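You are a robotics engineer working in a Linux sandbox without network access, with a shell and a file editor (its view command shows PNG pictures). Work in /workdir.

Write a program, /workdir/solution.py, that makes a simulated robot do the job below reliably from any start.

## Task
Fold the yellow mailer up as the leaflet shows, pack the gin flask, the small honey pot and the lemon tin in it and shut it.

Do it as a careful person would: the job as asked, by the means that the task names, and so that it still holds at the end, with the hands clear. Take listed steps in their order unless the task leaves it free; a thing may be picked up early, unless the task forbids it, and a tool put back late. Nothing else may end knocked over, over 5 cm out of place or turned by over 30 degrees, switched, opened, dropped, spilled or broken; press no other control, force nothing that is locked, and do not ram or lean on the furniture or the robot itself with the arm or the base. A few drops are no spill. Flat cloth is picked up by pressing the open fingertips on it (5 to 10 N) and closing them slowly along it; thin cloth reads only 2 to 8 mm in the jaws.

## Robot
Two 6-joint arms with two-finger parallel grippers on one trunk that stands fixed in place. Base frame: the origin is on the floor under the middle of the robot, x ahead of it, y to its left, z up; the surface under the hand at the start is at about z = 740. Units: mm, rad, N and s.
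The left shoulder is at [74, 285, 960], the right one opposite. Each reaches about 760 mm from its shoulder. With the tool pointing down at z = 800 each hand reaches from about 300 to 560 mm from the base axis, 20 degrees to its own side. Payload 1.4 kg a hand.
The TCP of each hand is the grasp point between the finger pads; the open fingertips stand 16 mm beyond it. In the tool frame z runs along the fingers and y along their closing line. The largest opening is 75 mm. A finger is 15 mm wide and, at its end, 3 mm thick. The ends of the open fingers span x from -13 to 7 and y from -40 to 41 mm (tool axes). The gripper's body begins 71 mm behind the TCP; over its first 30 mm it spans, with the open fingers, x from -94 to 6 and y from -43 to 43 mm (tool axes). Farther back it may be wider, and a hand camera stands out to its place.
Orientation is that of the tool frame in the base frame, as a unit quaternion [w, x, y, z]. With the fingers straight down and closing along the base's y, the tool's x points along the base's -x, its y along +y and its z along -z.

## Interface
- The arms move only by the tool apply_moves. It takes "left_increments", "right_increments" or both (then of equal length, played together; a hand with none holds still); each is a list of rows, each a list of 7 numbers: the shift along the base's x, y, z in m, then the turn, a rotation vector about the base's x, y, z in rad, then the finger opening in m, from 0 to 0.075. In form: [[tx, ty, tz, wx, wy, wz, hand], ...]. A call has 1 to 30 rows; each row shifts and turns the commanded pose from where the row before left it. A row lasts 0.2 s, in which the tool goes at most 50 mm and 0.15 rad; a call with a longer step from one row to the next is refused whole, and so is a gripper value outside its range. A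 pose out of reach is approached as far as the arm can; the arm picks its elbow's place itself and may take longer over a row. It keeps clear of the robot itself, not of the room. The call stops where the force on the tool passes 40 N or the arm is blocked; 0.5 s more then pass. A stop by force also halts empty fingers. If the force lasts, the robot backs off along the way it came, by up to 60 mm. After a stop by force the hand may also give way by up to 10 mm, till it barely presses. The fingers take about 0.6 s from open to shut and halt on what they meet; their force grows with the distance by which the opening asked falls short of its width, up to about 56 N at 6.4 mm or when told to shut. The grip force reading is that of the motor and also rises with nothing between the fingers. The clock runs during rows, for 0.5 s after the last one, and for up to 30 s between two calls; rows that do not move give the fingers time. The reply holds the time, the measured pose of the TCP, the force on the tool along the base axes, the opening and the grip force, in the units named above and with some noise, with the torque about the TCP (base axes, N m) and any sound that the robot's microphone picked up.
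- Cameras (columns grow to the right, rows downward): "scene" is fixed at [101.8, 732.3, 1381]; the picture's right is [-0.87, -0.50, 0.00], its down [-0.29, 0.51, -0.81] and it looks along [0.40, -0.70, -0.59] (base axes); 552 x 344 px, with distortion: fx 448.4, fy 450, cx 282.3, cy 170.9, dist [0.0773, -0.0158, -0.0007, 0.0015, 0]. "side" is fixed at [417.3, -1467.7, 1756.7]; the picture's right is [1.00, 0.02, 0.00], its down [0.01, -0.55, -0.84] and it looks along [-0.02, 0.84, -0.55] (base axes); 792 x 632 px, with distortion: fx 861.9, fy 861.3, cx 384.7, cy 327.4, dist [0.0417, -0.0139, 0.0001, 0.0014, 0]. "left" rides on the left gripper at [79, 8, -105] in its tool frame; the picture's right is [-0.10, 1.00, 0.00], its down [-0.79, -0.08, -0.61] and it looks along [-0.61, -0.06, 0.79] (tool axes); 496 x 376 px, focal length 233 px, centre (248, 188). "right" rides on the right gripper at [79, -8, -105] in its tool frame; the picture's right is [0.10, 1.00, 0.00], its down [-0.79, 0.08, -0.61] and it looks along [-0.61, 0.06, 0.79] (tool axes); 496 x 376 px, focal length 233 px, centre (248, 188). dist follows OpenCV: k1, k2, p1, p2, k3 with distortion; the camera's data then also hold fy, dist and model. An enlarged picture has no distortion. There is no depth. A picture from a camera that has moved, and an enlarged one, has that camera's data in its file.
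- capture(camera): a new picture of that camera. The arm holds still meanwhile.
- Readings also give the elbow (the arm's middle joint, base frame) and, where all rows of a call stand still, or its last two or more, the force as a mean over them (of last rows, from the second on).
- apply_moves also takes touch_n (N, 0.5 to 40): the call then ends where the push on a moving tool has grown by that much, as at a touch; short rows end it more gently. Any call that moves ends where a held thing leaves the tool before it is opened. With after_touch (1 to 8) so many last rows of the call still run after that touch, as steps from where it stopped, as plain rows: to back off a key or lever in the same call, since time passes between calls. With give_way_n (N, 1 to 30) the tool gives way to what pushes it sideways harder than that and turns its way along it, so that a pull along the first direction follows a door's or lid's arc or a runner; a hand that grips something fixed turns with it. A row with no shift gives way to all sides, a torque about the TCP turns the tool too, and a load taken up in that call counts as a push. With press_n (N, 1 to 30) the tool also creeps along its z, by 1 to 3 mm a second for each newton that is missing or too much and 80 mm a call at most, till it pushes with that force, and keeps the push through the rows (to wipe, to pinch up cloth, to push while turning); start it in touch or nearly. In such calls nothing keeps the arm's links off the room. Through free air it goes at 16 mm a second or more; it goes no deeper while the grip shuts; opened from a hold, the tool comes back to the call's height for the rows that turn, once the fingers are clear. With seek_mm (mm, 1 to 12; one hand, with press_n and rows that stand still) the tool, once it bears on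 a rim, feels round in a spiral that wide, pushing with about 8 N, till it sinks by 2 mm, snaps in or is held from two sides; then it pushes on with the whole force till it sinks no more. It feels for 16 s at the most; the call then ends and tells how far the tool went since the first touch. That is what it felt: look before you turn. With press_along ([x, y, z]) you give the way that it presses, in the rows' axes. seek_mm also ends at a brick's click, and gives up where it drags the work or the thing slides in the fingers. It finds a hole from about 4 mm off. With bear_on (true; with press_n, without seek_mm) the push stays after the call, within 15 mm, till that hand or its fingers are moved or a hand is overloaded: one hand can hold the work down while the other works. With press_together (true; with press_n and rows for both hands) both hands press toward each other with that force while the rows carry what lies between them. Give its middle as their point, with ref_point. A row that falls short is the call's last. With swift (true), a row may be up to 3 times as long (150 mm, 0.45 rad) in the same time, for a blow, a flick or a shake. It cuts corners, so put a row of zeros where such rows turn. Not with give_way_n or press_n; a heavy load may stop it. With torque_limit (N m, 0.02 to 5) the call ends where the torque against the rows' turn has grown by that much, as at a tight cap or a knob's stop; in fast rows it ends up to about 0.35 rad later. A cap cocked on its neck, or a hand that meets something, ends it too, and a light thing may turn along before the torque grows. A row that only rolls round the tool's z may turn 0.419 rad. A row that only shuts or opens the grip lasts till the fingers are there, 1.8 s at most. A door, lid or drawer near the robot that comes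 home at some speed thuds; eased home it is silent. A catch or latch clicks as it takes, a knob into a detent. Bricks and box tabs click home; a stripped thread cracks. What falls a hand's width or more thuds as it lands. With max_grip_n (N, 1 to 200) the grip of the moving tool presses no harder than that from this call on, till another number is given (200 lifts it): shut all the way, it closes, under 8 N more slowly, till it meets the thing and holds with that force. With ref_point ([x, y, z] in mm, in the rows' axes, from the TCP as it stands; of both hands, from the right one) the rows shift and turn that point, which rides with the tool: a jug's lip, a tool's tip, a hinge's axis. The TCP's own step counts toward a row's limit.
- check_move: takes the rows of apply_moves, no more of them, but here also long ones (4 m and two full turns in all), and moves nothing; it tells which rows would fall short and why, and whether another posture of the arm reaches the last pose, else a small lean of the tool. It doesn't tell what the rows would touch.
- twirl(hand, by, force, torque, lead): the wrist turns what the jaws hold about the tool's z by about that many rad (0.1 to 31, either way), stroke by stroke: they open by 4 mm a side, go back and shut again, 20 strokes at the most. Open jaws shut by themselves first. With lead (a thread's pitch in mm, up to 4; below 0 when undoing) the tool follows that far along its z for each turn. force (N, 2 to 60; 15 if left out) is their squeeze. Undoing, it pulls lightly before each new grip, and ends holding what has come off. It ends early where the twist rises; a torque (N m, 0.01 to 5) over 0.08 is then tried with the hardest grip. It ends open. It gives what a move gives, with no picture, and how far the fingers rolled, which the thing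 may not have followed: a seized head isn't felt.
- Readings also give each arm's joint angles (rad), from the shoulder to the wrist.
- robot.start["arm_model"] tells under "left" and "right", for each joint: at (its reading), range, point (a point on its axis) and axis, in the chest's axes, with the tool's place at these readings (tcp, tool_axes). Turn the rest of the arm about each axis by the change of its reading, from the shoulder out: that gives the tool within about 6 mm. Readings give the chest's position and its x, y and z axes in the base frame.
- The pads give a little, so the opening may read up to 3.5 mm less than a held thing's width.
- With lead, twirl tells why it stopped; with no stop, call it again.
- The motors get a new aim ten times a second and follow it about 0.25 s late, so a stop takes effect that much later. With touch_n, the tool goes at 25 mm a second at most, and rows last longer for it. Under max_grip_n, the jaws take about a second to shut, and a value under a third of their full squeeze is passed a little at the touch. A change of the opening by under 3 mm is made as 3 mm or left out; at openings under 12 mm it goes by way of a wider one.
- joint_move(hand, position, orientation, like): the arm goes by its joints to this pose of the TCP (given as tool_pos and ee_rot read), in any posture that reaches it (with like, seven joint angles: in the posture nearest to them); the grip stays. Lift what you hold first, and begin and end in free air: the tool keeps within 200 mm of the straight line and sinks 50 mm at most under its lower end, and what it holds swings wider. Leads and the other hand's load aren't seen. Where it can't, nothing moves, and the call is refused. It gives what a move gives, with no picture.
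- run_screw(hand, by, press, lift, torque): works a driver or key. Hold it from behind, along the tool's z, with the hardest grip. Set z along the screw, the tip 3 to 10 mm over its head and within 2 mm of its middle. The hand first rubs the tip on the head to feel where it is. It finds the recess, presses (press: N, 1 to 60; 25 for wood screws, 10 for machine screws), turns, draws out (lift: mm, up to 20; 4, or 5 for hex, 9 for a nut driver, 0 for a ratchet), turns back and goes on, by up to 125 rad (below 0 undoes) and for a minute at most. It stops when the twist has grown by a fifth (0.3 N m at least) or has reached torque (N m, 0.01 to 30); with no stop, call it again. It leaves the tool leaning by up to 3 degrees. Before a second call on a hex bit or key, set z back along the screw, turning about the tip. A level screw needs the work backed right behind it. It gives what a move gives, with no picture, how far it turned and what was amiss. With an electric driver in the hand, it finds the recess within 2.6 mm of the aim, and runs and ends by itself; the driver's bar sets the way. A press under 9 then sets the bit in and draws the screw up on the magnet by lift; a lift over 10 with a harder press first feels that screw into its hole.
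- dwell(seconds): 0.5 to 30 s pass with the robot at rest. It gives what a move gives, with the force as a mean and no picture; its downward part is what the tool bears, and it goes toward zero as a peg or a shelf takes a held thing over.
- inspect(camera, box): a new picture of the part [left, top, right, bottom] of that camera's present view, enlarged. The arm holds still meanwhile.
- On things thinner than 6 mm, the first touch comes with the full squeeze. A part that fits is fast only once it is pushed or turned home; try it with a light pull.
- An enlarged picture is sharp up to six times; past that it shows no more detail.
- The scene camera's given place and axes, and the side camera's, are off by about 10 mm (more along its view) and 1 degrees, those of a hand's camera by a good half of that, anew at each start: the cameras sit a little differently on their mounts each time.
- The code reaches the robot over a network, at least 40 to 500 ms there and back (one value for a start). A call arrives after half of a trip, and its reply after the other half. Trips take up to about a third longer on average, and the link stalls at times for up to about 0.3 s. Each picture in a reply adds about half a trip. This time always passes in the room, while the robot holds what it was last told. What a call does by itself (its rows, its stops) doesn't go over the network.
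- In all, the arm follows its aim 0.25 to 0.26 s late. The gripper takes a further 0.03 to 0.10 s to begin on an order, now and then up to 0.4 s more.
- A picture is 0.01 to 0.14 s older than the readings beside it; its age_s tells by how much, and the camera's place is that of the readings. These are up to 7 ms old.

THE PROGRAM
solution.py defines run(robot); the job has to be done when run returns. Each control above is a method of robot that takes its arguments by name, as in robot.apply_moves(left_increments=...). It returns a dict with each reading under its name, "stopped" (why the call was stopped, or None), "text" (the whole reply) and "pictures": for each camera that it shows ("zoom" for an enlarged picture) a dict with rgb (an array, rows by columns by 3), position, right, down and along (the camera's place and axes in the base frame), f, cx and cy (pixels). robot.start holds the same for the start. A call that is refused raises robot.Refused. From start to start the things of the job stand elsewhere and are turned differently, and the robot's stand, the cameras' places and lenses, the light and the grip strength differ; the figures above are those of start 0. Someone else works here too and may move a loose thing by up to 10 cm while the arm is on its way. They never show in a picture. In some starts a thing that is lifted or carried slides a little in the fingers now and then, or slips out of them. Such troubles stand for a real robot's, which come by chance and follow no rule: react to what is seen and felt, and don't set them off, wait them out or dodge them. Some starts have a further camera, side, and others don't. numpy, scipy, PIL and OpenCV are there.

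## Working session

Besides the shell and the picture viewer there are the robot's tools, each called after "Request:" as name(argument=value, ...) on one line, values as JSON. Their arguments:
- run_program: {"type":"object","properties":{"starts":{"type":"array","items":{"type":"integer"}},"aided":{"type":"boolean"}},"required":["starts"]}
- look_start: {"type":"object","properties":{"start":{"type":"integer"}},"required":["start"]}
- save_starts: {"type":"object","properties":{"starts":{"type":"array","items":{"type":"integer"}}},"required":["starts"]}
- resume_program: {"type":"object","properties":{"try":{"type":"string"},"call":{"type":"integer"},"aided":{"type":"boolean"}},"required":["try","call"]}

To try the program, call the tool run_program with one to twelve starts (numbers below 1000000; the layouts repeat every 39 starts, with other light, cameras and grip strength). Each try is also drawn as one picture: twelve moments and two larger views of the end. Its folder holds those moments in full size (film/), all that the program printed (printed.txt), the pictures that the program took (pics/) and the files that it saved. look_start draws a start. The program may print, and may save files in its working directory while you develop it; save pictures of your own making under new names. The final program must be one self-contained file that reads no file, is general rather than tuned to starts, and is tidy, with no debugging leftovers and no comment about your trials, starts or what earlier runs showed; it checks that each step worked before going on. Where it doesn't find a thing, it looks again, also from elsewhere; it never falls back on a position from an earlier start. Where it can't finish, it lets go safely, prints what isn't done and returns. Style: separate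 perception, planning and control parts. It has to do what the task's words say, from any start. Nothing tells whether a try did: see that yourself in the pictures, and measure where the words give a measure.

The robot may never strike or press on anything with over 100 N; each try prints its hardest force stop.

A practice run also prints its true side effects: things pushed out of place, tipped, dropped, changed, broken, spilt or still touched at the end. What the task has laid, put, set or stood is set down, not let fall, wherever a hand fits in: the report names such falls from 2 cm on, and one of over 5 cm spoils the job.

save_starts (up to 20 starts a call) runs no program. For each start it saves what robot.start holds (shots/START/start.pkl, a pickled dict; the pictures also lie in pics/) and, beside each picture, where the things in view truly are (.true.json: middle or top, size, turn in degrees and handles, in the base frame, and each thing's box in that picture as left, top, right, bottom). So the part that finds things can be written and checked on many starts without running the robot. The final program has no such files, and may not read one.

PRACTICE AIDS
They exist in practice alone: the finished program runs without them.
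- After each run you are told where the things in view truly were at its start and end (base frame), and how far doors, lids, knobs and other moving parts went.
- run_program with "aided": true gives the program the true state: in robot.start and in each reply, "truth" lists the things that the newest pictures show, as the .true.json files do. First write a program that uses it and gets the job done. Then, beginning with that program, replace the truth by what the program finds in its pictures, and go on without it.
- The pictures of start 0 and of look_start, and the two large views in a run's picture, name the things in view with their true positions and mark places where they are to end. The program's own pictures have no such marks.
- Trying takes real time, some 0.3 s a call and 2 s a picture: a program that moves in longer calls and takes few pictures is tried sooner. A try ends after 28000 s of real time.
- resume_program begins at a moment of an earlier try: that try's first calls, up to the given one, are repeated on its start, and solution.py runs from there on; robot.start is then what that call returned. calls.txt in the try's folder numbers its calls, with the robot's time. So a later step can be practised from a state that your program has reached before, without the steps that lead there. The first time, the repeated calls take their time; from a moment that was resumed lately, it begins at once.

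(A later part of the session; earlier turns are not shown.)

```bash
cd /workdir && cat src/45_find.py src/70_survey.py src/42_track.py
```

```text
# ======================================================================================
# Perception: the counter, the leaflet and the things to pack
# ======================================================================================

def find_counter(views):
    """The counter's front and back (x) and its right and left ends (y), where the bright top stops."""
    xs, ys = np.arange(110, 930, 3.), np.arange(-720, 720, 3.)
    points = np.dstack([*np.meshgrid(xs, ys), np.full((len(ys), len(xs)), TABLE)])
    light, total = 0, 1e-9
    for view in views:
        pixels = view.project(points)
        weight = sample(view.seen, pixels) * (view.depth(points) > 50) * unit(view.place - points)[..., 2] ** 8
        light, total = light + weight * sample(view.light, pixels), total + weight
    light = np.ma.masked_array(light / total, total < 1e-3)

    def rise(profile, places, allowed):
        """Where the profile first gets bright; without a clear step, the first place that was seen."""
        seen = ~np.ma.getmaskarray(profile)
        profile = np.interp(np.arange(len(places)), np.flatnonzero(seen), profile[seen])
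        steps = np.convolve(np.sqrt(profile), [1, 1, 1, 0, 0, 0, -1, -1, -1], 'same')
        steps = np.where(allowed, np.pad(steps[5:-5], 5), 0)
        return places[steps.argmax() if steps.max() > 4.5 else seen.argmax()]

    front = max(TRUNK.half[0], rise(np.ma.median(light[np.abs(ys) < 400], 0), xs, (xs > 140) & (xs < 400)))
    back = rise(np.ma.median(light[(ys > -450) & (ys < -50)], 0)[::-1], xs[::-1], np.abs(xs[::-1] - front - 530) < 70)
    across = np.ma.median(light[:, (xs > front + 50) & (xs < front + 200)], 1)
    return front, min(back, front + 545), rise(across, ys, ys < -420), rise(across[::-1], ys[::-1], ys[::-1] > 420)


def find_leaflet(mailer, views):
    """The leaflet, by the row of three yellow boxes along its foot."""
    figures = [(u, w, 1) for u in range(22, 130, 13) for w in (21, 36, 61, 76)]
    figures += [(middle + u, w, 1) for middle in (210, 346) for u in (-42, -21, 0, 21, 42) for w in (42, 58)]
    figures += [(u, w, -1) for u in (-6, 4, 145, 279) for w in (20, 35, 50, 65, 80)]
    figures += [(u, w, -1) for u in range(15, 400, 25) for w in (-6, 5, 96)]
    figures = np.array(figures, float)
    points = np.column_stack([figures[:, 1] * sin(36), figures[:, 0], TABLE + figures[:, 1] * cos(36)])
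    views = [copy.copy(view) for view in views]
    for view in views:
        view.evidence = (view.evidence + 0.3 * view.seen) * (1 - view.silhouette(mailer.outlines()))
    pose, score = best_pose(points, figures[:, 2] / len(figures), views, vec(570, 130, 0), vec(190, 220, 24))
    return leaflet_block(*pose) if score > 0.35 else None


def coloured_parts(thing):
    """Corners of the convex parts of a thing that stand out from the counter by their colour."""
    if thing.name == 'flask':
        body = [(x, y, z) for x, half in ((-54, 23), (-50, 27), (31, 27), (36, 21)) for y in (-half, half) for z in (3, 21)]
        parts = [body, [(x, y, z) for x in (36, 54) for y in (-9, 9) for z in (4, 19)]]
    else:
        radius, heights = (20.5, (2, 33)) if thing.name == 'pot' else (23.5, (19,))
        parts = [[(radius * cos(a), radius * sin(a), z) for a in range(0, 360, 20) for z in heights]]
    return [thing.foot + np.array(part) @ about(Z, thing.yaw).T for part in parts]


class Colours:
    """The blue and the yellow patches of a view that belong neither to the mailer nor to the leaflet."""

    def __init__(self, view, world):
        self.view = view
        known = cv2.dilate(view.silhouette(world.mailer.outlines()) | view.cover(world.fixtures), np.ones((5, 5), 'u1'))
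        ground = view.lift(np.dstack(np.meshgrid(*map(np.arange, view.light.shape[::-1]))), TABLE + 10)
        counter = world.on_counter(ground, -12) * view.seen
        self.open = counter * (1 - known)
        warmth = view.tint / (view.rgb.max(2) + 12)
        plain = warmth[(self.open > 0) & (view.light > 60)]
        warmth = warmth - (np.median(plain) if len(plain) > 500 else 0)
        cool = np.clip((-warmth - 0.09) * 25, -1, 1)
        blue = cv2.morphologyEx(((cool > 0) * counter).astype('u1'), cv2.MORPH_CLOSE, np.ones((3, 3), 'u1'))
        for contour in cv2.findContours(blue, cv2.RETR_EXTERNAL, cv2.CHAIN_APPROX_SIMPLE)[0]:
            cv2.drawContours(blue, [contour], 0, 1, -1)
        cool = np.maximum(cool, 2 * cv2.erode(blue, np.ones((3, 3), 'u1')).astype('f4') - 1)
        self.maps = {True: cool * counter, False: np.clip((warmth - 0.16) * 12, -1, 1) * self.open}

    def candidates(self, name):
        """A thing at each patch of its colour that is large enough."""
        view, size = self.view, SIZES[name]
        _, labels, stats, middles = cv2.connectedComponentsWithStats((self.maps[name == 'flask'] > 0.3).astype('u1'))
        for label in np.flatnonzero(stats[1:, cv2.CC_STAT_AREA] > 40) + 1:
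            place = view.lift(middles[label], TABLE + 0.8 * size[2])
            if 0.2 < stats[label, cv2.CC_STAT_AREA] * (view.depth(place) / view.focal) ** 2 / size[0] / size[1] < 3:
                spread = view.lift(np.argwhere(labels == label)[:, ::-1], TABLE + size[2])[:, :2]
                yaw = bearing(*np.linalg.eigh(np.cov(spread.T))[1][:, 1])
                for turn in (0, 180)[:1 + (name == 'flask')]:
                    yield Thing(name, place[0], place[1], yaw + turn)

    def misses(self, thing):
        """Whether the view shows the thing's place clearly, and it is not there."""
        pixels = self.view.project(np.vstack(coloured_parts(thing)))
        return self.view.depth(thing.foot) > 60 and sample(self.open, pixels).mean() > 0.9 and self.match(thing)[0] < 0.1

    def match(self, thing):
        """How much of the thing's outline holds its colour, from -1 to 1; and that in mm2."""
        parts = [self.view.project(part) for part in coloured_parts(thing)]
        depth = self.view.depth(thing.foot)
        low = np.floor(np.vstack(parts).min(0)).astype(int) - 1
        size = np.ceil(np.vstack(parts).max(0)).astype(int) + 2 - low
        if depth < 60 or size.max() > 400:
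            return np.zeros(2)
        mask = np.zeros(size[::-1] * 3, 'u1')
        for part in parts:
            fill(mask, cv2.convexHull(((part - low) * 3 + 1).astype('f4'))[:, 0])
        mask = cv2.resize(mask.astype('f4'), tuple(size), interpolation=cv2.INTER_AREA)
        patch = cv2.warpAffine(self.maps[thing.name == 'flask'], np.c_[np.eye(2), -low], tuple(size), flags=cv2.INTER_NEAREST)
        return (mask * patch).sum() * vec(1 / max(mask.sum(), 1), (depth / self.view.focal) ** 2)


def polish(thing, colours):
    """Shift a thing until it matches the colours best."""
    def score(candidate):
        return sum(colour.match(candidate)[0] for colour in colours)

    best = score(thing)
    for step in (5, 2.5, 1, 0.4):
        for _ in range(6):
            moves = [replace(thing, **{key: getattr(thing, key) + sign * step})
                     for key in POSE[:2 + (thing.name == 'flask')] for sign in (1, -1)]
            values = [score(move) for move in moves]
            if max(values) <= best:
                break
            best, thing = max(values), moves[int(np.argmax(values))]
    return thing


def find_things(names, views, world):
    """The named things, as far as the views show them."""
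    colours = [Colours(view, world) for view in views]
    options = []
    for name in names:
        distinct = []
        for thing in (thing for colour in colours for thing in colour.candidates(name)):
            if all(norm(thing.foot - other.foot) > 20 or name == 'flask' and abs(wrap(thing.yaw - other.yaw)) > 40
                   for other in distinct):
                distinct.append(thing)
        distinct = sorted(distinct, key=lambda thing: -sum(max(colour.match(thing)[0], 0) for colour in colours))[:4]
        rated = [(0, None)]
        for thing in distinct:
            seeing = [colour for colour in colours if colour.match(thing)[0] > 0.05]
            thing = polish(thing, seeing)
            matches = np.array([colour.match(thing) for colour in colours])
            if matches[:, 0].max() > 0.4:
                rated.append((np.maximum(matches[:, 1], 0.2 * matches[:, 1]).sum(), thing))
        options.append(rated)
    apart = [choice for choice in itertools.product(*options)
             if all(a is None or b is None or norm(a.foot - b.foot) > 32 for (_, a), (_, b) in itertools.combinations(choice, 2))]
    best = max(apart, key=lambda choice: sum(score for score, _ in choice))
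    return {thing.name: thing for _, thing in best if thing}


# ======================================================================================
# Skills: looking round
# ======================================================================================

def rest(rig, side):
    rig.travel(side, resting(side))


def sweep_counter(rig, yaw=0):
    """Views that together cover the whole counter."""
    views = []
    for side in (LEFT, RIGHT):
        for place, pitch in (((290, 250, 930), -14), ((340, 270, 1000), 26)):
            with contextlib.suppress(Infeasible):
                rig.travel(side, Goal(vec(*place) * [1, -side, 1], tool(side * yaw, pitch), OPEN))
                views.append(rig.view(side))
    return views


def circle_blank(rig, side):
    """Views of the flat blank from postures as unlike each other as can be."""
    arm, views = ARMS[side], []
    places, turns = viewpoints(arm, rig.world.mailer.centre, attitudes(side, 0, 15), (230, 300))
    q, room = arm.solve(places, turns)
    clear = (places + turns @ arm.camera[0])[:, 0] > TRUNK.half[0] - 40
    q = q[(room > 0.12) & clear & (rig.router(side, OPEN).gaps(q) > 30)]
    stops = [rig.hands[side].q]
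    for _ in range(7 * bool(len(q))):
        stops.append(q[norm(q[:, None] - stops).min(1).argmax()])
    del stops[0]
    while stops:
        stop = stops.pop(int(norm(stops - rig.hands[side].q).argmin()))
        with contextlib.suppress(Infeasible):
            rig.travel(side, Goal(*arm.pose(stop), (OPEN, 40)[len(views) % 2]))
            views.append(rig.view(side))
    rest(rig, side)
    return views


def survey(rig):
    """Find the blank, calibrate both arms on it, and find all else on the counter."""
    world = rig.world
    world.fixtures = [leaflet_block(410, -60, 0, 900), Block('unseen', vec(500, 0, TABLE), vec(400, 900, 50))]
    first = [rig.view(side, rig.robot.start['pictures'][name]) for side, name in NAMES.items()]
    for yaw in (0, 20, -20):
        wide, first = first + sweep_counter(rig, yaw), []
        world.mailer, _ = search_mailer(Mailer(400, 0, 0), wide, (220, 260, 180))
        mailer = calibrate(world.mailer, wide + circle_blank(rig, LEFT) + circle_blank(rig, RIGHT))
        if mailer:
            break
    rig.require(mailer, 'the flat mailer was not found')
    for hand in rig.hands.values():
        hand.rebase(OPEN)
    world.mailer, world.counter = mailer, find_counter(wide)
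    leaflet = find_leaflet(mailer, wide) or find_leaflet(mailer, sweep_counter(rig, -20))
    world.fixtures = [Block('wall', vec(world.counter[1] + 100, 0, TABLE), vec(100, 1000, 600))] + [leaflet] * bool(leaflet)
    world.things = find_things(SIZES, wide, world)
    seek_things(rig)


def seek_things(rig):
    """Look all over the counter for the things whose place is not known."""
    world = rig.world
    for yaw in (0, 25, -25):
        if any(name not in world.things for name in world.unpacked()):
            world.things = find_things(world.unpacked(), sweep_counter(rig, yaw), world)


def step_back(rig, side):
    """Bring a hand to its own side of the mailer, where it sees all of it."""
    arm, centre = ARMS[side], rig.world.mailer.centre
    places, turns = viewpoints(arm, centre + 20 * Z, attitudes(side, 62, 25), (400, 440))
    q, room = arm.solve(places, turns)
    aside = (side * (centre[1] - places[:, 1]) > 130) & ((places + turns @ arm.camera[0])[:, 0] > TRUNK.half[0] - 30)
    for k in np.flatnonzero((room > 0.1) & aside & (rig.router(side, OPEN).gaps(q) > 30))[:4]:
        with contextlib.suppress(Infeasible):
            return rig.travel(side, Goal(places[k], turns[k], OPEN))
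    rest(rig, side)


def take_stock(rig):
    """Step back with both hands and see how the mailer and the things stand."""
    world = rig.world
    try:
        step_back(rig, RIGHT)
        step_back(rig, LEFT)
    except Infeasible:
        step_back(rig, LEFT)
        step_back(rig, RIGHT)
    views = [rig.view(side) for side in NAMES]
    for view in views:
        view.discount(world.solids(mailer=False))
    fit = reconstruct(world.mailer, views)
    world.mailer = fit.mailer
    colours = [Colours(view, world) for view in views]
    for name, thing in list(world.things.items()):
        if any(c.misses(thing) for c in colours) and max(c.match(thing)[0] for c in colours) < 0.4:
            del world.things[name]
    seek_things(rig)
    for name, spot in world.slipped.items():
        if name not in world.things and len(world.mailer.locked) == 2 and all(np.abs(spot) < (95, 60)):
            world.packed[name] = spot
    world.slipped = {}


# ======================================================================================
# Perception: following the mailer as it is folded
# ======================================================================================

def doubts(mailer, shift=3., crease=3.):
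    """How far the pose and the folded creases may be from where they are thought to be."""
    raised, held = mailer.angles['back'] > 20, mailer.held()
    creases = {name: crease if abs(angle) > 3 else crease / 3 for name, angle in mailer.angles.items()
               if name not in held and (abs(angle) > 3 or raised and 'lid' in lineage(name))}
    return dict(x=shift, y=shift, yaw=shift / 2, **creases)


def explained(mailer, options, views):
    """For each set of crease angles, how much yellow (mm2) it explains, less the rest that it would cover."""
    moved = np.array([any(name in lineage(panel) for name in options[0]) for panel in PANELS])
    shapes = [list(itertools.compress(mailer.bent(option).outlines(), moved)) for option in options]
    still = list(itertools.compress(mailer.outlines(), ~moved))
    total = np.zeros(len(options))
    for view in views:
        evidence = view.evidence * (1 - view.silhouette(still)) * (view.depth(mailer.centre) / view.focal) ** 2
        total += [evidence[view.silhouette(shape) > 0].sum() for shape in shapes]
    return total


def rethink(mailer, views):
    """Refold, crease by crease, whatever the views clearly show to stand otherwise."""
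    def best(options):
        changes = np.array([max(abs(angle - mailer.angles[name]) for name, angle in option.items()) for option in options])
        return mailer.bent(options[np.argmax(explained(mailer, options, views) - np.minimum(15 * changes, 150) - 2 * changes)])

    for name in CREASES:
        if name.startswith('outer') and name not in mailer.held():
            chain = [name, 'top' + name[-1], 'inner' + name[-1]]
            shapes = [[mailer.angles[link] for link in chain], (0, 0, 0), (0, 16, 0), (45, 45, 0), (50, 55, 57), (90, 81, 99)]
            mailer = best([dict(zip(chain, shape)) for shape in shapes])
        if name == 'lid' and len(mailer.locked) == 2:
            pairs = [(mailer.angles['lid'], mailer.angles['tuck']), *itertools.product(range(0, 91, 10), range(0, 111, 22))]
            mailer = best([{'lid': lid, 'tuck': tuck} for lid, tuck in pairs])
        if name not in mailer.held():
            most = 110 if 'ear' in name or 'wing' in name or name == 'tuck' else 95
            mailer = best([{name: angle} for angle in (mailer.angles[name], *range(0, most + 1, 9))])
    return mailer.bent(mailer.held())


def reconstruct(mailer, views):
    """The mailer's pose and all its creases, from views of the whole of it; gives the fit."""
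    fit = Fit(mailer, doubts(mailer, 7, 7), views, wobble=2)
    if fit.quality < 0.55:
        moved, _ = search_mailer(mailer, views, (130, 130, 45))
        fit = max(fit, Fit(moved, doubts(moved, 7, 7), views, wobble=2), key=lambda each: each.found)
    for _ in range(2):
        refolded = rethink(fit.mailer, views)
        if refolded.angles == fit.mailer.angles:
            break
        fit = Fit(refolded, doubts(refolded, 4, 5), views, wobble=2)
    return fit
```

```bash
cd /workdir && cat src/72_things.py src/78_pack.py; cat dev/th.py; cat dev/wrap.py; cat dev/hooks.py
```

```text
# ======================================================================================
# Skills: handling the things
# ======================================================================================

GRIP_FORCE = {'flask': 35, 'pot': 22, 'tin': 22}


def pick(rig, side, name, yaw, pitch):
    """Take a thing from the counter and lift it a little."""
    world, hand = rig.world, rig.hands[side]
    for _ in range(3):
        rig.travel(side, grasp_of(world.things[name], yaw, pitch).back(65))
        if rig.spot(side, name) < 12:
            break
    thing = world.things[name]
    grasp = grasp_of(thing, yaw, pitch)
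    rig.move({side: grasp.back(32)}, free=True)
    rig.settle(side)
    rig.keep_clear(side, [grasp.back(distance) for distance in (24, 12, 0)], world.solids(but=name))
    rig.move({side: grasp}, step=12)
    rig.move({side: Goal(width=0)}, hold=5, max_grip_n=GRIP_FORCE[name])
    rig.require(abs(hand.width + 1 - thing.size[1]) < 4.5, f'the fingers missed the {name}')
    hand.load = Load(world.things.pop(name), *rig.pose(side))
    rig.move({side: hand.goal.moved(20 * Z)}, step=10)


def set_down(rig, side, foot, turn):
    """Carry the held thing low over the counter and set it down with its foot at this place."""
    hand = rig.hands[side]
    load, goal = hand.load, Goal(foot, turn, 0, at=hand.load.foot)
    rig.travel(side, goal.moved(20 * Z))
    rig.settle(side, 3)
    rig.move({side: goal.moved(-Z)}, step=5, hold=1)
    hand.load = None
    rig.move({side: Goal(width=min(OPEN, load.thing.size[1] + 20))}, hold=3)
    rig.move({side: hand.goal.back(55)})


def park(rig, side, name, grip, target, yaw):
    """Move a thing to another place on the counter."""
    pick(rig, side, name, *grip)
    set_down(rig, side, target.foot, grasp_of(target, yaw, grip[1]).turn)
    rig.world.things[name] = target


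def put_back(rig, side):
    """Return the held thing to where it was taken from."""
    load = rig.hands[side].load
    set_down(rig, side, load.thing.foot, load.turn)
    rig.world.things[load.thing.name] = load.thing


# ======================================================================================
# Skills: packing
# ======================================================================================

PACKING_PITCHES = {'flask': (10, 0, 20), 'pot': (21,), 'tin': (26,)}


def stow(stance, turn, way):
    """Lower the held thing into the mailer, its foot along these points, and let go of it."""
    hand, name = stance.hand, stance.hand.load.thing.name
    goals = [Goal(point, turn, 0, at=hand.load.foot) for point in way]
    stance.approach(lambda: goals[0])
    stance.keep_clear(goals, ('lid', 'tuck', 'wing'), fingers=False)
    stance.keep_clear(goals, ('inner', 'top'))
    for goal in goals[1:]:
        stance.move(goal, step=8)
        if stance.lag()[2] < -7:
            stance.move(goals[0], step=10)
            raise Setback(f'the {name} does not get down to the floor of the mailer')
    stance.rig.require(hand.holds(), f'the {name} slipped out of the fingers')
    width, hand.load = hand.load.thing.size[1] + 10, None
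    stance.rig.world.packed[name] = vec(way[-1][0] * stance.end, way[-1][1])
    stance.move(Goal(goals[-1].place - stance.lag() * (0.7, 0.7, 0), at=goals[-1].at))
    stance.move(Goal(width=width), hold=3)
    stance.move(stance.now.moved((-0.1 * way[-1][0], -5, 72)), step=15)


def pack_flask(rig, side, grip):
    """Lay the flask along the middle of the floor, with room beside its cap."""
    rest(rig, -side)
    pick(rig, side, 'flask', *grip)
    x = 10 if grip[0] == 0 else -19
    stow(Stance(rig, side), facing(90, grip[1], -4), [(x, -7, 72), (x, -3, 30), (x, -2, 12), (x, -2, 1)])


def make_room(rig, side, pitch):
    """Put the fingers between the flask and the front wall and spread them, which slides the flask to the back."""
    stance, x = Stance(rig, side), rig.world.packed['flask'][0]
    entry = Goal((1.35 * x * side, -27, 75), facing(90, pitch, 10), 0)
    stance.approach(lambda: entry)
    stance.keep_clear([entry, entry.moved((0, 5, -63), width=30)], ('lid', 'tuck', 'wing', 'inner', 'top'))
    stance.move(entry.moved((0, -9, -43)), entry.moved((0, -9, -63)), step=8)
    blocked = stance.lag()[2] < -7
    if not blocked:
        stance.move(*[entry.moved((0, -9 + 13.5 * share, -63), width=30 * share) for share in np.linspace(0.2, 1, 5)], hold=2)
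        rig.world.packed['flask'] = vec(x, 25)
    stance.move(entry.moved((0, -3, -60), width=0), entry, step=12)
    rig.require(not blocked, 'there is no gap before the flask')


def pack_round(rig, side, name, grip):
    """Stand the pot close before the flask's body, or lay the tin in the nook by its cap: the tuck flap needs room at the front."""
    body = np.sign(rig.world.packed['flask'][0]) * side
    rest(rig, -side)
    pick(rig, side, name, *grip)
    if name == 'pot':
        roll, way = 0, [(35, -24, 72), (35, -27, 36), (35, -27, 14), (35, -24, 4), (35, -18, 0.5)]
    else:
        roll, way = 9 * body, [(-42, -22, 72), (-43, -21, 38), (-44, -21, 16), (-45, -19, 7), (-47, -14, 4)]
    stow(Stance(rig, side), leaning(grip[1], roll), [(x * body, y, z) for x, y, z in way])
exec(open('/workdir/dev/lib.py').read())
import os
def gather():
    out=[]
    for run in sorted(glob.glob('/workdir/runs/12[49]_*')):
        D=pickle.load(open(run+'/data.pkl','rb')); W=D['world']; n=collections.Counter(); keep=[]
        for i,d in enumerate(D['views']):
            kind=d['who'][:4]
            if i>20 and d['T'] and kind in('swee','pick','take'):
                n[kind]+=1
                if kind=='pick' or kind=='swee' and n[kind]<=12 or kind=='take' and (n[kind]-1)//2%4==0: keep.append((i,d))
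        out.append((run.split('start')[-1],W['fixtures'],W['counter'],keep))
    pickle.dump(out,open('/workdir/dev/th.pkl','wb'))
if not os.path.exists('/workdir/dev/th.pkl'): gather()
def cases():
    for run,fx,counter,keep in pickle.load(open('/workdir/dev/th.pkl','rb')):
        for i,d in keep:
            c=Calibration(ARMS[d['side']]); c.value=d['cal']; v=View({**d['pic'],'rgb':cv2.imdecode(d['pic']['rgb'],1)},c,d['slack'],d['width'],d['other']); v.d=d
            w=World(Mailer(*d['M']),{},[Block(**b) for b in fx],counter); T=Mailer(*d['T'])
            true={n:Thing(n,t[0],t[1],t[3]) for n,t in d['tt'].items() if not all(np.abs(T.local(vec(*t[:3]))[:2])<(90,54))}
            yield run,i,d['who'][:4],v,w,true
if __name__=='__main__':
    H=collections.defaultdict(list)
    for run,i,kind,v,w,true in cases():
        C=Colours(v,w); plain=(C.open>0)&(v.light>60)
        if plain.sum()<500: continue
        rgb=v.rgb/np.median(v.rgb[plain],0)
        for n,t in true.items():
            if v.depth(t.foot)<60 or v.depth(t.foot)>520: continue
            m=np.zeros(v.light.shape,'u1'); fill(m,cv2.convexHull(v.project(coloured_parts(t)[0]).astype('f4'))[:,0]); a=(m>0)&(C.open>0)
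            if a.sum()<0.9*m.sum() or m.sum()<100: continue
            r,g,b=rgb[a].T; mx=rgb[a].max(1)+.06
            if n=='flask': H[n].append(np.percentile(((g+b)/2-r)/mx,[50,75]).tolist()+np.percentile(((g+b)/2-r)[...]*0+np.percentile((((rgb[...,1]+rgb[...,2])/2-rgb[...,0])/(rgb.max(2)+.06))[plain],90),[50]).tolist())
            else:
                y=(r-b)/mx>.25
                if y.sum()>20: H[n].append([np.median(((r-g)/(r-b+1e-6))[y]),y.mean()])
    for n,h in H.items(): print(n,len(h),[np.percentile(np.array(h)[:,k],[0,2,10,50,90,98,100]).round(2).tolist() for k in range(len(h[0]))])


# ---- development wrapper (not part of the final program) ----
import pickle, time, traceback, os, sys
np.set_printoptions(precision=1, suppress=True, linewidth=220)
exec(open('/workdir/dev/hooks.py').read())
exec(open('/workdir/dev/truth.py').read())
LOG=[None]; DATA={'views':[],'moves':[],'fits':[]}; DEV={'tf':None}
OPT=eval(open('/workdir/dev/opt.py').read())
def log(*a):
    if LOG[0] is None: LOG[0]=open('log.txt','w')
    print_(*a,file=LOG[0],flush=True)
import builtins; print_=builtins.print
def print(*a): log('PRINT',*a)
class Spy:
    def __init__(s,r): s.r=r; s.start=r.start; s.Refused=r.Refused; s.last=r.start; s.n=0; s.truth={}; s.fresh={}; s.note(r.start)
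    def note(s,r): s.fresh={t['name']:t for t in r.get('truth',[])}; s.truth.update(s.fresh)
    def __getattr__(s,k):
        def f(**kw):
            s.n+=1; r=getattr(s.r,k)(**kw); s.last=r; s.note(r)
            if r.get('stopped') or 'short by' in r['text']: log(s.n,'STOP',(r['stopped'] or '')[8:75],[l[l.rfind('('):] for l in r['text'].split('\n') if 'short by' in l][:1],caller()); DATA['moves'].append((r['text'],r['left_joint angles'],r['right_joint angles'],r['left_width'],r['right_width']))
            for l in r['text'].split('\n'):
                if l.startswith('heard'): log(s.n,l)
            return r
        return f
def caller():
    return '<'.join(f'{f.name}:{f.lineno}' for f in traceback.extract_stack()[::-1] if f.name in globals() and f.name not in('caller','run','view','look','log','together','play','_run') and f.name[0]!='<')[:70]
def ab(n): return {'front ear':'fe','back ear':'be','outer':'o','top':'t','inner':'i','wing':'w'}.get(n[:-1],n[:-1])+n[-1]
def truth_now(spy):
    T=spy.truth
    if 'yellow mailer' not in T or DEV['tf'] is None: return None
    M=true_mailer(T); F=spy.fresh; num=0j
    for n,t in F.items():
        if n in SHORT and PANELS[SHORT[n]][0]=='base': num+=complex(t['pivot'][0]-M.x,t['pivot'][1]-M.y)*complex(*PANELS[SHORT[n]][1][:2]).conjugate()
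    if abs(num): M.yaw+=0.5*wrap(np.degrees(np.angle(num))-M.yaw)
    p=DEV['tf'](M.centre); return M.at(p[0],p[1],M.yaw+DEV['dy'])
def compare(rig,tol=5):
    T=truth_now(rig.robot); M=rig.world.mailer
    if T is None: return ''
    fresh={SHORT[n] for n in rig.robot.fresh if n in SHORT}
    return 'err%s '%np.r_[T.local(M.centre)[:2],wrap(M.yaw-T.yaw)]+' '.join(f'{ab(n)}={M.angles[n]:.0f}/{T.angles[n]:.0f}' for n in CREASES if n in fresh and abs(M.angles[n]-T.angles[n])>tol)
def state(rig,names=None):
    T=truth_now(rig.robot)
    if T is None: T=rig.world.mailer
    return ' '.join(f'{ab(n)}={a:.0f}' for n,a in T.angles.items() if (abs(a)>2.5 if names is None else ab(n) in names))
def cheat(rig):
    T=truth_now(rig.robot)
    if T is not None and OPT.get('cheat'):
        rig.world.mailer.angles.update({SHORT[n]:t['now'] for n,t in rig.robot.fresh.items() if n in SHORT})
        if OPT['cheat']>1: rig.world.mailer=rig.world.mailer.at(*T.pose)
_view=Rig.view
def view(s,side,picture=None):
    picture=picture or s.robot.capture(camera=NAMES[side])['pictures'][NAMES[side]]
    v=_view(s,side,picture); T=truth_now(s.robot); M=s.world.mailer
    pic={k:(cv2.imencode('.png',a)[1] if k=='rgb' else a) for k,a in picture.items()}
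    DATA['views'].append(dict(side=side,pic=pic,width=v.width,slack=s.hands[side].slack.copy(),other=v.obstacles,T=T and (*T.pose,T.angles),M=M and (*M.pose,dict(M.angles)),
        things={n:(t.x,t.y,t.yaw,t.floor) for n,t in s.world.things.items()},tt={n:(*DEV['tf'](s.robot.truth[t]['centre']),s.robot.truth[t]['yaw']+90+DEV['dy'],s.robot.truth[t].get('tilt')) for n,t in TN.items() if T and t in s.robot.truth},
        cal=s.hands[side].calibration.value.copy(),n=s.robot.n,who=caller())); return v
Rig.view=view
_Fit=Fit.__init__
def fit_init(s,*a,**k): _Fit(s,*a,**k); DEV['fit']=s
Fit.__init__=fit_init
_look=Rig.look
def look(s,side,unsure,shift=3.,free=False):
    before=s.world.mailer; tip=s.hands[side].tip()
    try: _look(s,side,unsure,shift,free)
    finally:
        f=DEV['fit']; log(f"  {s.robot.n} v{len(DATA['views'])-1} look {caller().split('<')[0].split(':')[0][:10]} {NAMES[side][0]} q{f.quality:.2f}/{f.expected} d{np.r_[before.local(f.mailer.centre)[:2],wrap(f.mailer.yaw-before.yaw)]} tip{(s.hands[side].tip()-tip)@before.turn}",compare(s)) if OPT.get('looks',1) or f.quality<.6 else 0; cheat(s)
Rig.look=look
_play=Rig.play
def play(s,plans,goals,hold,free,options):
    _play(s,plans,goals,hold,free,options); st=[f for f in traceback.extract_stack()[::-1] if f.name in globals() and f.name not in('play','together')]
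    DATA.setdefault('cmd',[]).extend((s.robot.n,k,free,h.command.copy(),h.joints.copy(),h.push,s.robot.last[h.name+'_wrist_torque'],h.goal.force,h.goal.place-h.tip(),st[0].name) for k,h in s.hands.items() if k in plans)
    if any(f.name==OPT.get('stop') for f in st): raise Enough
    if (st[0].name in OPT.get('trace',()) or st[0].name=='follow' and st[1].name in OPT.get('trace',())) and not free:
        M=s.world.mailer; T=truth_now(s.robot) or M; old=DEV.setdefault('ang',{}); ch={n:a for n,a in T.angles.items() if abs(a-old.get(n,0))>=1.5}; old.update(ch)
        box=np.r_[M.local(T.centre)[:2],wrap(T.yaw-M.yaw)]; mv=norm(box-old.get('box',0))>2
        if mv: old['box']=box
        I=lambda v:','.join('%.0f'%a for a in v)
        log('  .',s.robot.n,st[0].name[:8],*[f"{NAMES[k][0]} {I(M.local(s.hands[k].tip()))} lag {I((s.hands[k].goal.place-s.hands[k].tip())@M.turn)} w{s.hands[k].width:.1f}" for k in plans],'box '+I(box) if mv else '',*[f'{ab(n)}={a:.0f}' for n,a in ch.items()])
        if OPT.get('shot')==s.robot.n: pass
Rig.play=play
_calibrate=calibrate
def calibrate(m,views):
    m=_calibrate(m,views); spy=DEV['spy']
    if m and 'yellow mailer' in spy.truth:
        T=true_mailer(spy.truth,True); DEV['frame']=(m.centre,T.centre,m.yaw-T.yaw); frame()
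    return m
def frame():
    a,b,dy=DEV['frame']; DEV['dy']=dy; DEV['tf']=lambda p:a+about(Z,dy)@(vec(*p)-b)
def describe(k): return k.func.__name__+' '+' '.join(f'{a[0]}={np.round(b[-1]) if a=="poses" else np.round([b.x,b.y]) if a=="target" else np.round(b) if isinstance(b,(tuple,float)) else b}' for a,b in k.keywords.items())
def save(rig):
    w=rig.world; d=dict(mailer=(*w.mailer.pose,w.mailer.angles,w.mailer.locked),things=[vars(t) for t in w.things.values()],fixtures=[vars(b) for b in w.fixtures],counter=w.counter,done=w.packed,frame=DEV.get('frame'),truth=rig.robot.truth,
        hands={s:({k:v for k,v in vars(h).items() if k not in('arm','calibration','goal')},vars(h.goal),(h.calibration.value,h.calibration.information)) for s,h in rig.hands.items()},base=DEV.get('base',0))
    pickle.dump(d,open(f's{rig.robot.n}.pkl','wb')); DATA['world']=d
def restore(rig,f):
    d=pickle.load(open(f,'rb')); rig.world=World(Mailer(*d['mailer']),{t['name']:Thing(**t) for t in d['things']},[Block(**b) for b in d['fixtures']],d['counter'],d['done'])
    if len(d['mailer'])==4: rig.world.mailer.locked=tuple(e for e,m in ENDS.items() if d['mailer'][3]['top'+m]+d['mailer'][3]['inner'+m]>160)
    for s,(a,g,c) in d['hands'].items(): h=rig.hands[s]; vars(h).update(a); h.goal=Goal(**g); h.calibration.value,h.calibration.information=c
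    rig.robot.truth={**d['truth'],**rig.robot.truth}
    if d['frame']: DEV['frame']=d['frame']; frame()
class Enough(BaseException): pass
_plan=plan
def plan(rig,work):
    save(rig); t=time.process_time()
    if work.name==OPT.get('until') or DEV.get('setbacks',0)>=OPT.get('setbacks',99): raise Enough
    k=_plan(rig,work); log(f'{rig.robot.n} DO',describe(k),'%.1fs'%(time.process_time()-t)); return k
_survey=survey
def survey(rig):
    if rig.robot.start['clock']>5:
        import glob
        def off(f):
            try: d=pickle.load(open(f,'rb'))
            except Exception: return 9
            return sum(norm(d['hands'][k][0]['joints']-rig.hands[k].joints) for k in NAMES)
        f=min([f for r in OPT['resume'] for f in glob.glob(f'/workdir/runs/{r}*/s*.pkl')],key=off); log('RESUME',f,'%.4f'%off(f))
        restore(rig,f); rig.robot.n=int(f.split('/s')[-1][:-4])
    else:
        _survey(rig); w=rig.world; log(rig.robot.n,'SURVEY',w.mailer.pose,vec(*w.counter),[(b.centre-b.turn@b.half)[:2] for b in w.fixtures[1:]],things(rig))
def things(rig):
    T=rig.robot.truth
    return ' '.join(f"{n}:{t.foot[:2].round()}"+(f"e{norm((t.foot-DEV['tf'](T[TN[n]]['centre']))[:2]):.0f}" if DEV['tf'] and TN[n] in T else '') for n,t in rig.world.things.items())
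def inbox(rig):
    T=truth_now(rig.robot); U=rig.robot.truth
    return ' '.join(f"{n}{T.local(DEV['tf'](U[TN[n]]['centre'])).round()}"+(f"y{wrap(U[TN[n]]['yaw']+90+DEV['dy']-T.yaw):.0f}" if n=='flask' else '')+('' if TN[n] in rig.robot.fresh else '?') for n in rig.world.packed) if T else ''
_take_stock=take_stock
def take_stock(rig):
    _take_stock(rig); f=DEV['fit']; log(f" {rig.robot.n} v{len(DATA['views'])-1} STOCK q{f.quality:.2f}",rig.world.mailer.pose.round(),compare(rig),'|',state(rig,None if len(rig.world.mailer.locked)<2 else ('lid','tuck','wR','wL')),inbox(rig)); cheat(rig)
_let_go=let_go
def let_go(rig):
    DEV['setbacks']=DEV.get('setbacks',0)+1; log('   at',[f'{f.name}:{f.lineno}' for f in traceback.extract_tb(sys.exc_info()[2])][1:5],state(rig))
    if DEV['setbacks']>=OPT.get('setbacks',99) and OPT.get('freeze'): raise Enough
    _let_go(rig)
if OPT.get("extra"): exec(open("/workdir/dev/extra.py").read())
_run=run
def run(robot):
    t=time.process_time(); spy=DEV['spy']=Spy(robot)
    try: _run(spy)
    except Enough: pass
    except Exception: log(traceback.format_exc()[-1500:])
    log('END calls',spy.n,'cpu %.0f'%(time.process_time()-t),'clock',spy.last.get('clock')); pickle.dump(DATA,open('data.pkl','wb'))
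```

```bash
cd /workdir && sed -n 1,75p src/20_arm.py; cat dev/st.py
```

```text
# ======================================================================================
# Models: the robot
# ======================================================================================

TIP = 16.0
OPEN = 75.0
TRUNK = Block('trunk', vec(0, 0, 638), vec(150, 420, 200))


def hull_spheres():
    """Spheres round a hand and forearm: link, finger, x, y, z, radius, and pairs in y."""
    single = [(0, 0, -44, 0, -116, 30), (0, 0, -44, 0, -151, 31), (0, 0, -44, 0, -186, 32),
              (0, 0, 87, 0, -132, 18), (0, 0, 45, 0, -132, 8), (0, 0, 10, 0, -132, 8),
              (0, 0, -85, 0, -111, 14), (1, 0, 70, 0, -76, 34), (1, 0, 35, 0, -72, 30),
              (1, 0, 65, 0, -45, 32), (1, 0, -4, 0, -3, 47), (2, 0, -45, 0, 20, 45),
              (2, 0, -100, 0, 35, 42), (2, 0, -160, 0, 40, 42)]
    paired = [(0, 1, 0, 1, -5, 5), (0, 1, -3, 2, -15, 7), (0, 1, -8, 3, -26, 11), (0, 1, -12, 5, -51, 15),
              (0, 1, -45, 8, -61, 13), (0, 1, -85, 6, -71, 12), (0, 1, -5, 10, -74, 12),
              (0, 0, -5, 28, -88, 15), (0, 0, -84, 30, -88, 15), (0, 0, -44, 28, -88, 15),
              (1, 0, 9, 8, 0, 42)]
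    paired = np.array(paired, float)
    return np.vstack([single, paired, paired * [1, -1, 1, -1, 1, 1]])


HULL = hull_spheres()
RADII = HULL[:, 5]
FINGER = HULL[:, 1] != 0
GUARD = np.array([(x, s * y, z, 20.) for s in (1, -1) for x, y, z in
                  ((-1, 37, -13), (-1, 47, -50), (0, 54, -75), (-79, 55, -75), (-60, 43, -53))])
GUARDED = Block('guarded', vec(0, 0, 653), vec(156, 420, 200))


class Arm:
    """Closed-form kinematics of one arm. Poses are those of the point between the fingertips."""
    JOINTS = [0, 1, 3, 4, 5, 6]
    LOW = vec(-2.583, -1.536, 0.035, -1.536, 0.035, -2.059)
    HIGH = vec(3.019, 2.059, 3.054, 1.536, 3.107, 2.059)
    UPPER, FORE, BEND, WRIST = 264.0, np.hypot(60, 245), np.arctan2(60, 245), 74.0
    HAND = vec(44, 0, 166.35 + TIP)

    def __init__(self, side):
        self.side = side
        self.name = NAMES[side]
        self.foot = vec(60, -300 * side, 960)
        self.flange = about(X, -90 * side)
        mount = axes(vec(-0.6092, 0.0596 * side, 0.7907), vec(0.0973 * side, 0.9953, 0))
        self.camera = vec(79.3, -7.8 * side, -104 - TIP), mount
        self.guard = np.vstack([GUARD, (85, -8 * side, -139, 25)])

    def chain(self, q):
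        """Fingertip place and axes, and a point on and the direction of each joint's axis."""
        q = np.asarray(q, float)
        plane = spin(Z, self.side * q[..., 0])
        out, across = plane[..., 0], plane[..., 1]

        def link(length, angle):
            return length * (out * np.sin(angle)[..., None] + Z * np.cos(angle)[..., None])

        shoulder = self.foot + 20 * out
        elbow = shoulder + link(self.UPPER, q[..., 1])
        knuckle = elbow + link(self.FORE, q[..., 1] + q[..., 2] - self.BEND)
        wrist = knuckle + link(self.WRIST, q[..., 1:4].sum(-1))
        head = plane @ spin(Y, q[..., 1:4].sum(-1))
        hand = head @ spin(X, self.side * q[..., 4])
        turn = hand @ spin(Y, q[..., 5]) @ self.flange
        points = np.stack([shoulder - 20 * out, shoulder, elbow, knuckle, wrist, wrist], -2)
        directions = np.stack([self.side * plane[..., 2], across, across, across,
                               self.side * head[..., 0], hand[..., 1]], -2)
        return wrist + turn @ self.HAND, turn, points, directions

    def pose(self, q):
        return self.chain(q)[:2]

    def solve(self, place, turn):
exec(open('/workdir/dev/sim.py').read().split("if __name__")[0])
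def saved(run,n=None):
    fs=sorted(glob.glob(f'/workdir/runs/{run}/s*.pkl'),key=lambda f:int(f.split('/s')[-1][:-4]))
    d=pickle.load(open(fs[0] if n is None else fs[-1] if n<0 else f'/workdir/runs/{run}/s{n}.pkl','rb')); rig=Rig(Fake(0))
    rig.world=World(Mailer(*d['mailer']),{t['name']:Thing(**t) for t in d['things']},[Block(**b) for b in d['fixtures']],d['counter'],d['done'])
    for s,(a,g,c) in d['hands'].items(): h=rig.hands[s]; vars(h).update(a); h.goal=Goal(**g); h.calibration.value,h.calibration.information=c
    return Dry(rig)
def why(r,sk,pose=None,things=()):
    try: sk(Rehearsal(r,pose,things)); return 'ok'
    except Infeasible as e: return str(e)[-24:]+' '+'<'.join(f.name[:10] for f in traceback.extract_tb(e.__traceback__)[1:4])
def finish(r,name,verbose=False):
    out=[]; t0=time.time()
    for i in range(60):
        try:
            for s in NAMES: step_back(r,s)
            w=next_work(r)
            if not w: break
            sk=plan(r,w); out.append(describe(sk)); sk(r)
        except Setback as e: out.append('FAIL '+w.name+': '+str(e)+' '+'<'.join(f.name[:10] for f in traceback.extract_tb(e.__traceback__)[1:4])); break
    print(name,'cpu %.0f'%(time.time()-t0),'n',len(out),'sl',sum('slide' in o for o in out),'pk',sum('park' in o for o in out),r.world.mailer.pose.round(),out[-1] if out and ('FAIL' in out[-1] or 's=1 s=35 t=14' not in out[-1]) else '',flush=True)
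    if verbose: print('\n'.join('   '+o for o in out))
if __name__=='__main__' and len(sys.argv)>2:
    for run in sys.argv[2:]:
        run,*n=run.split(':'); finish(saved(run,*map(int,n)),run,sys.argv[1]=='v')
```

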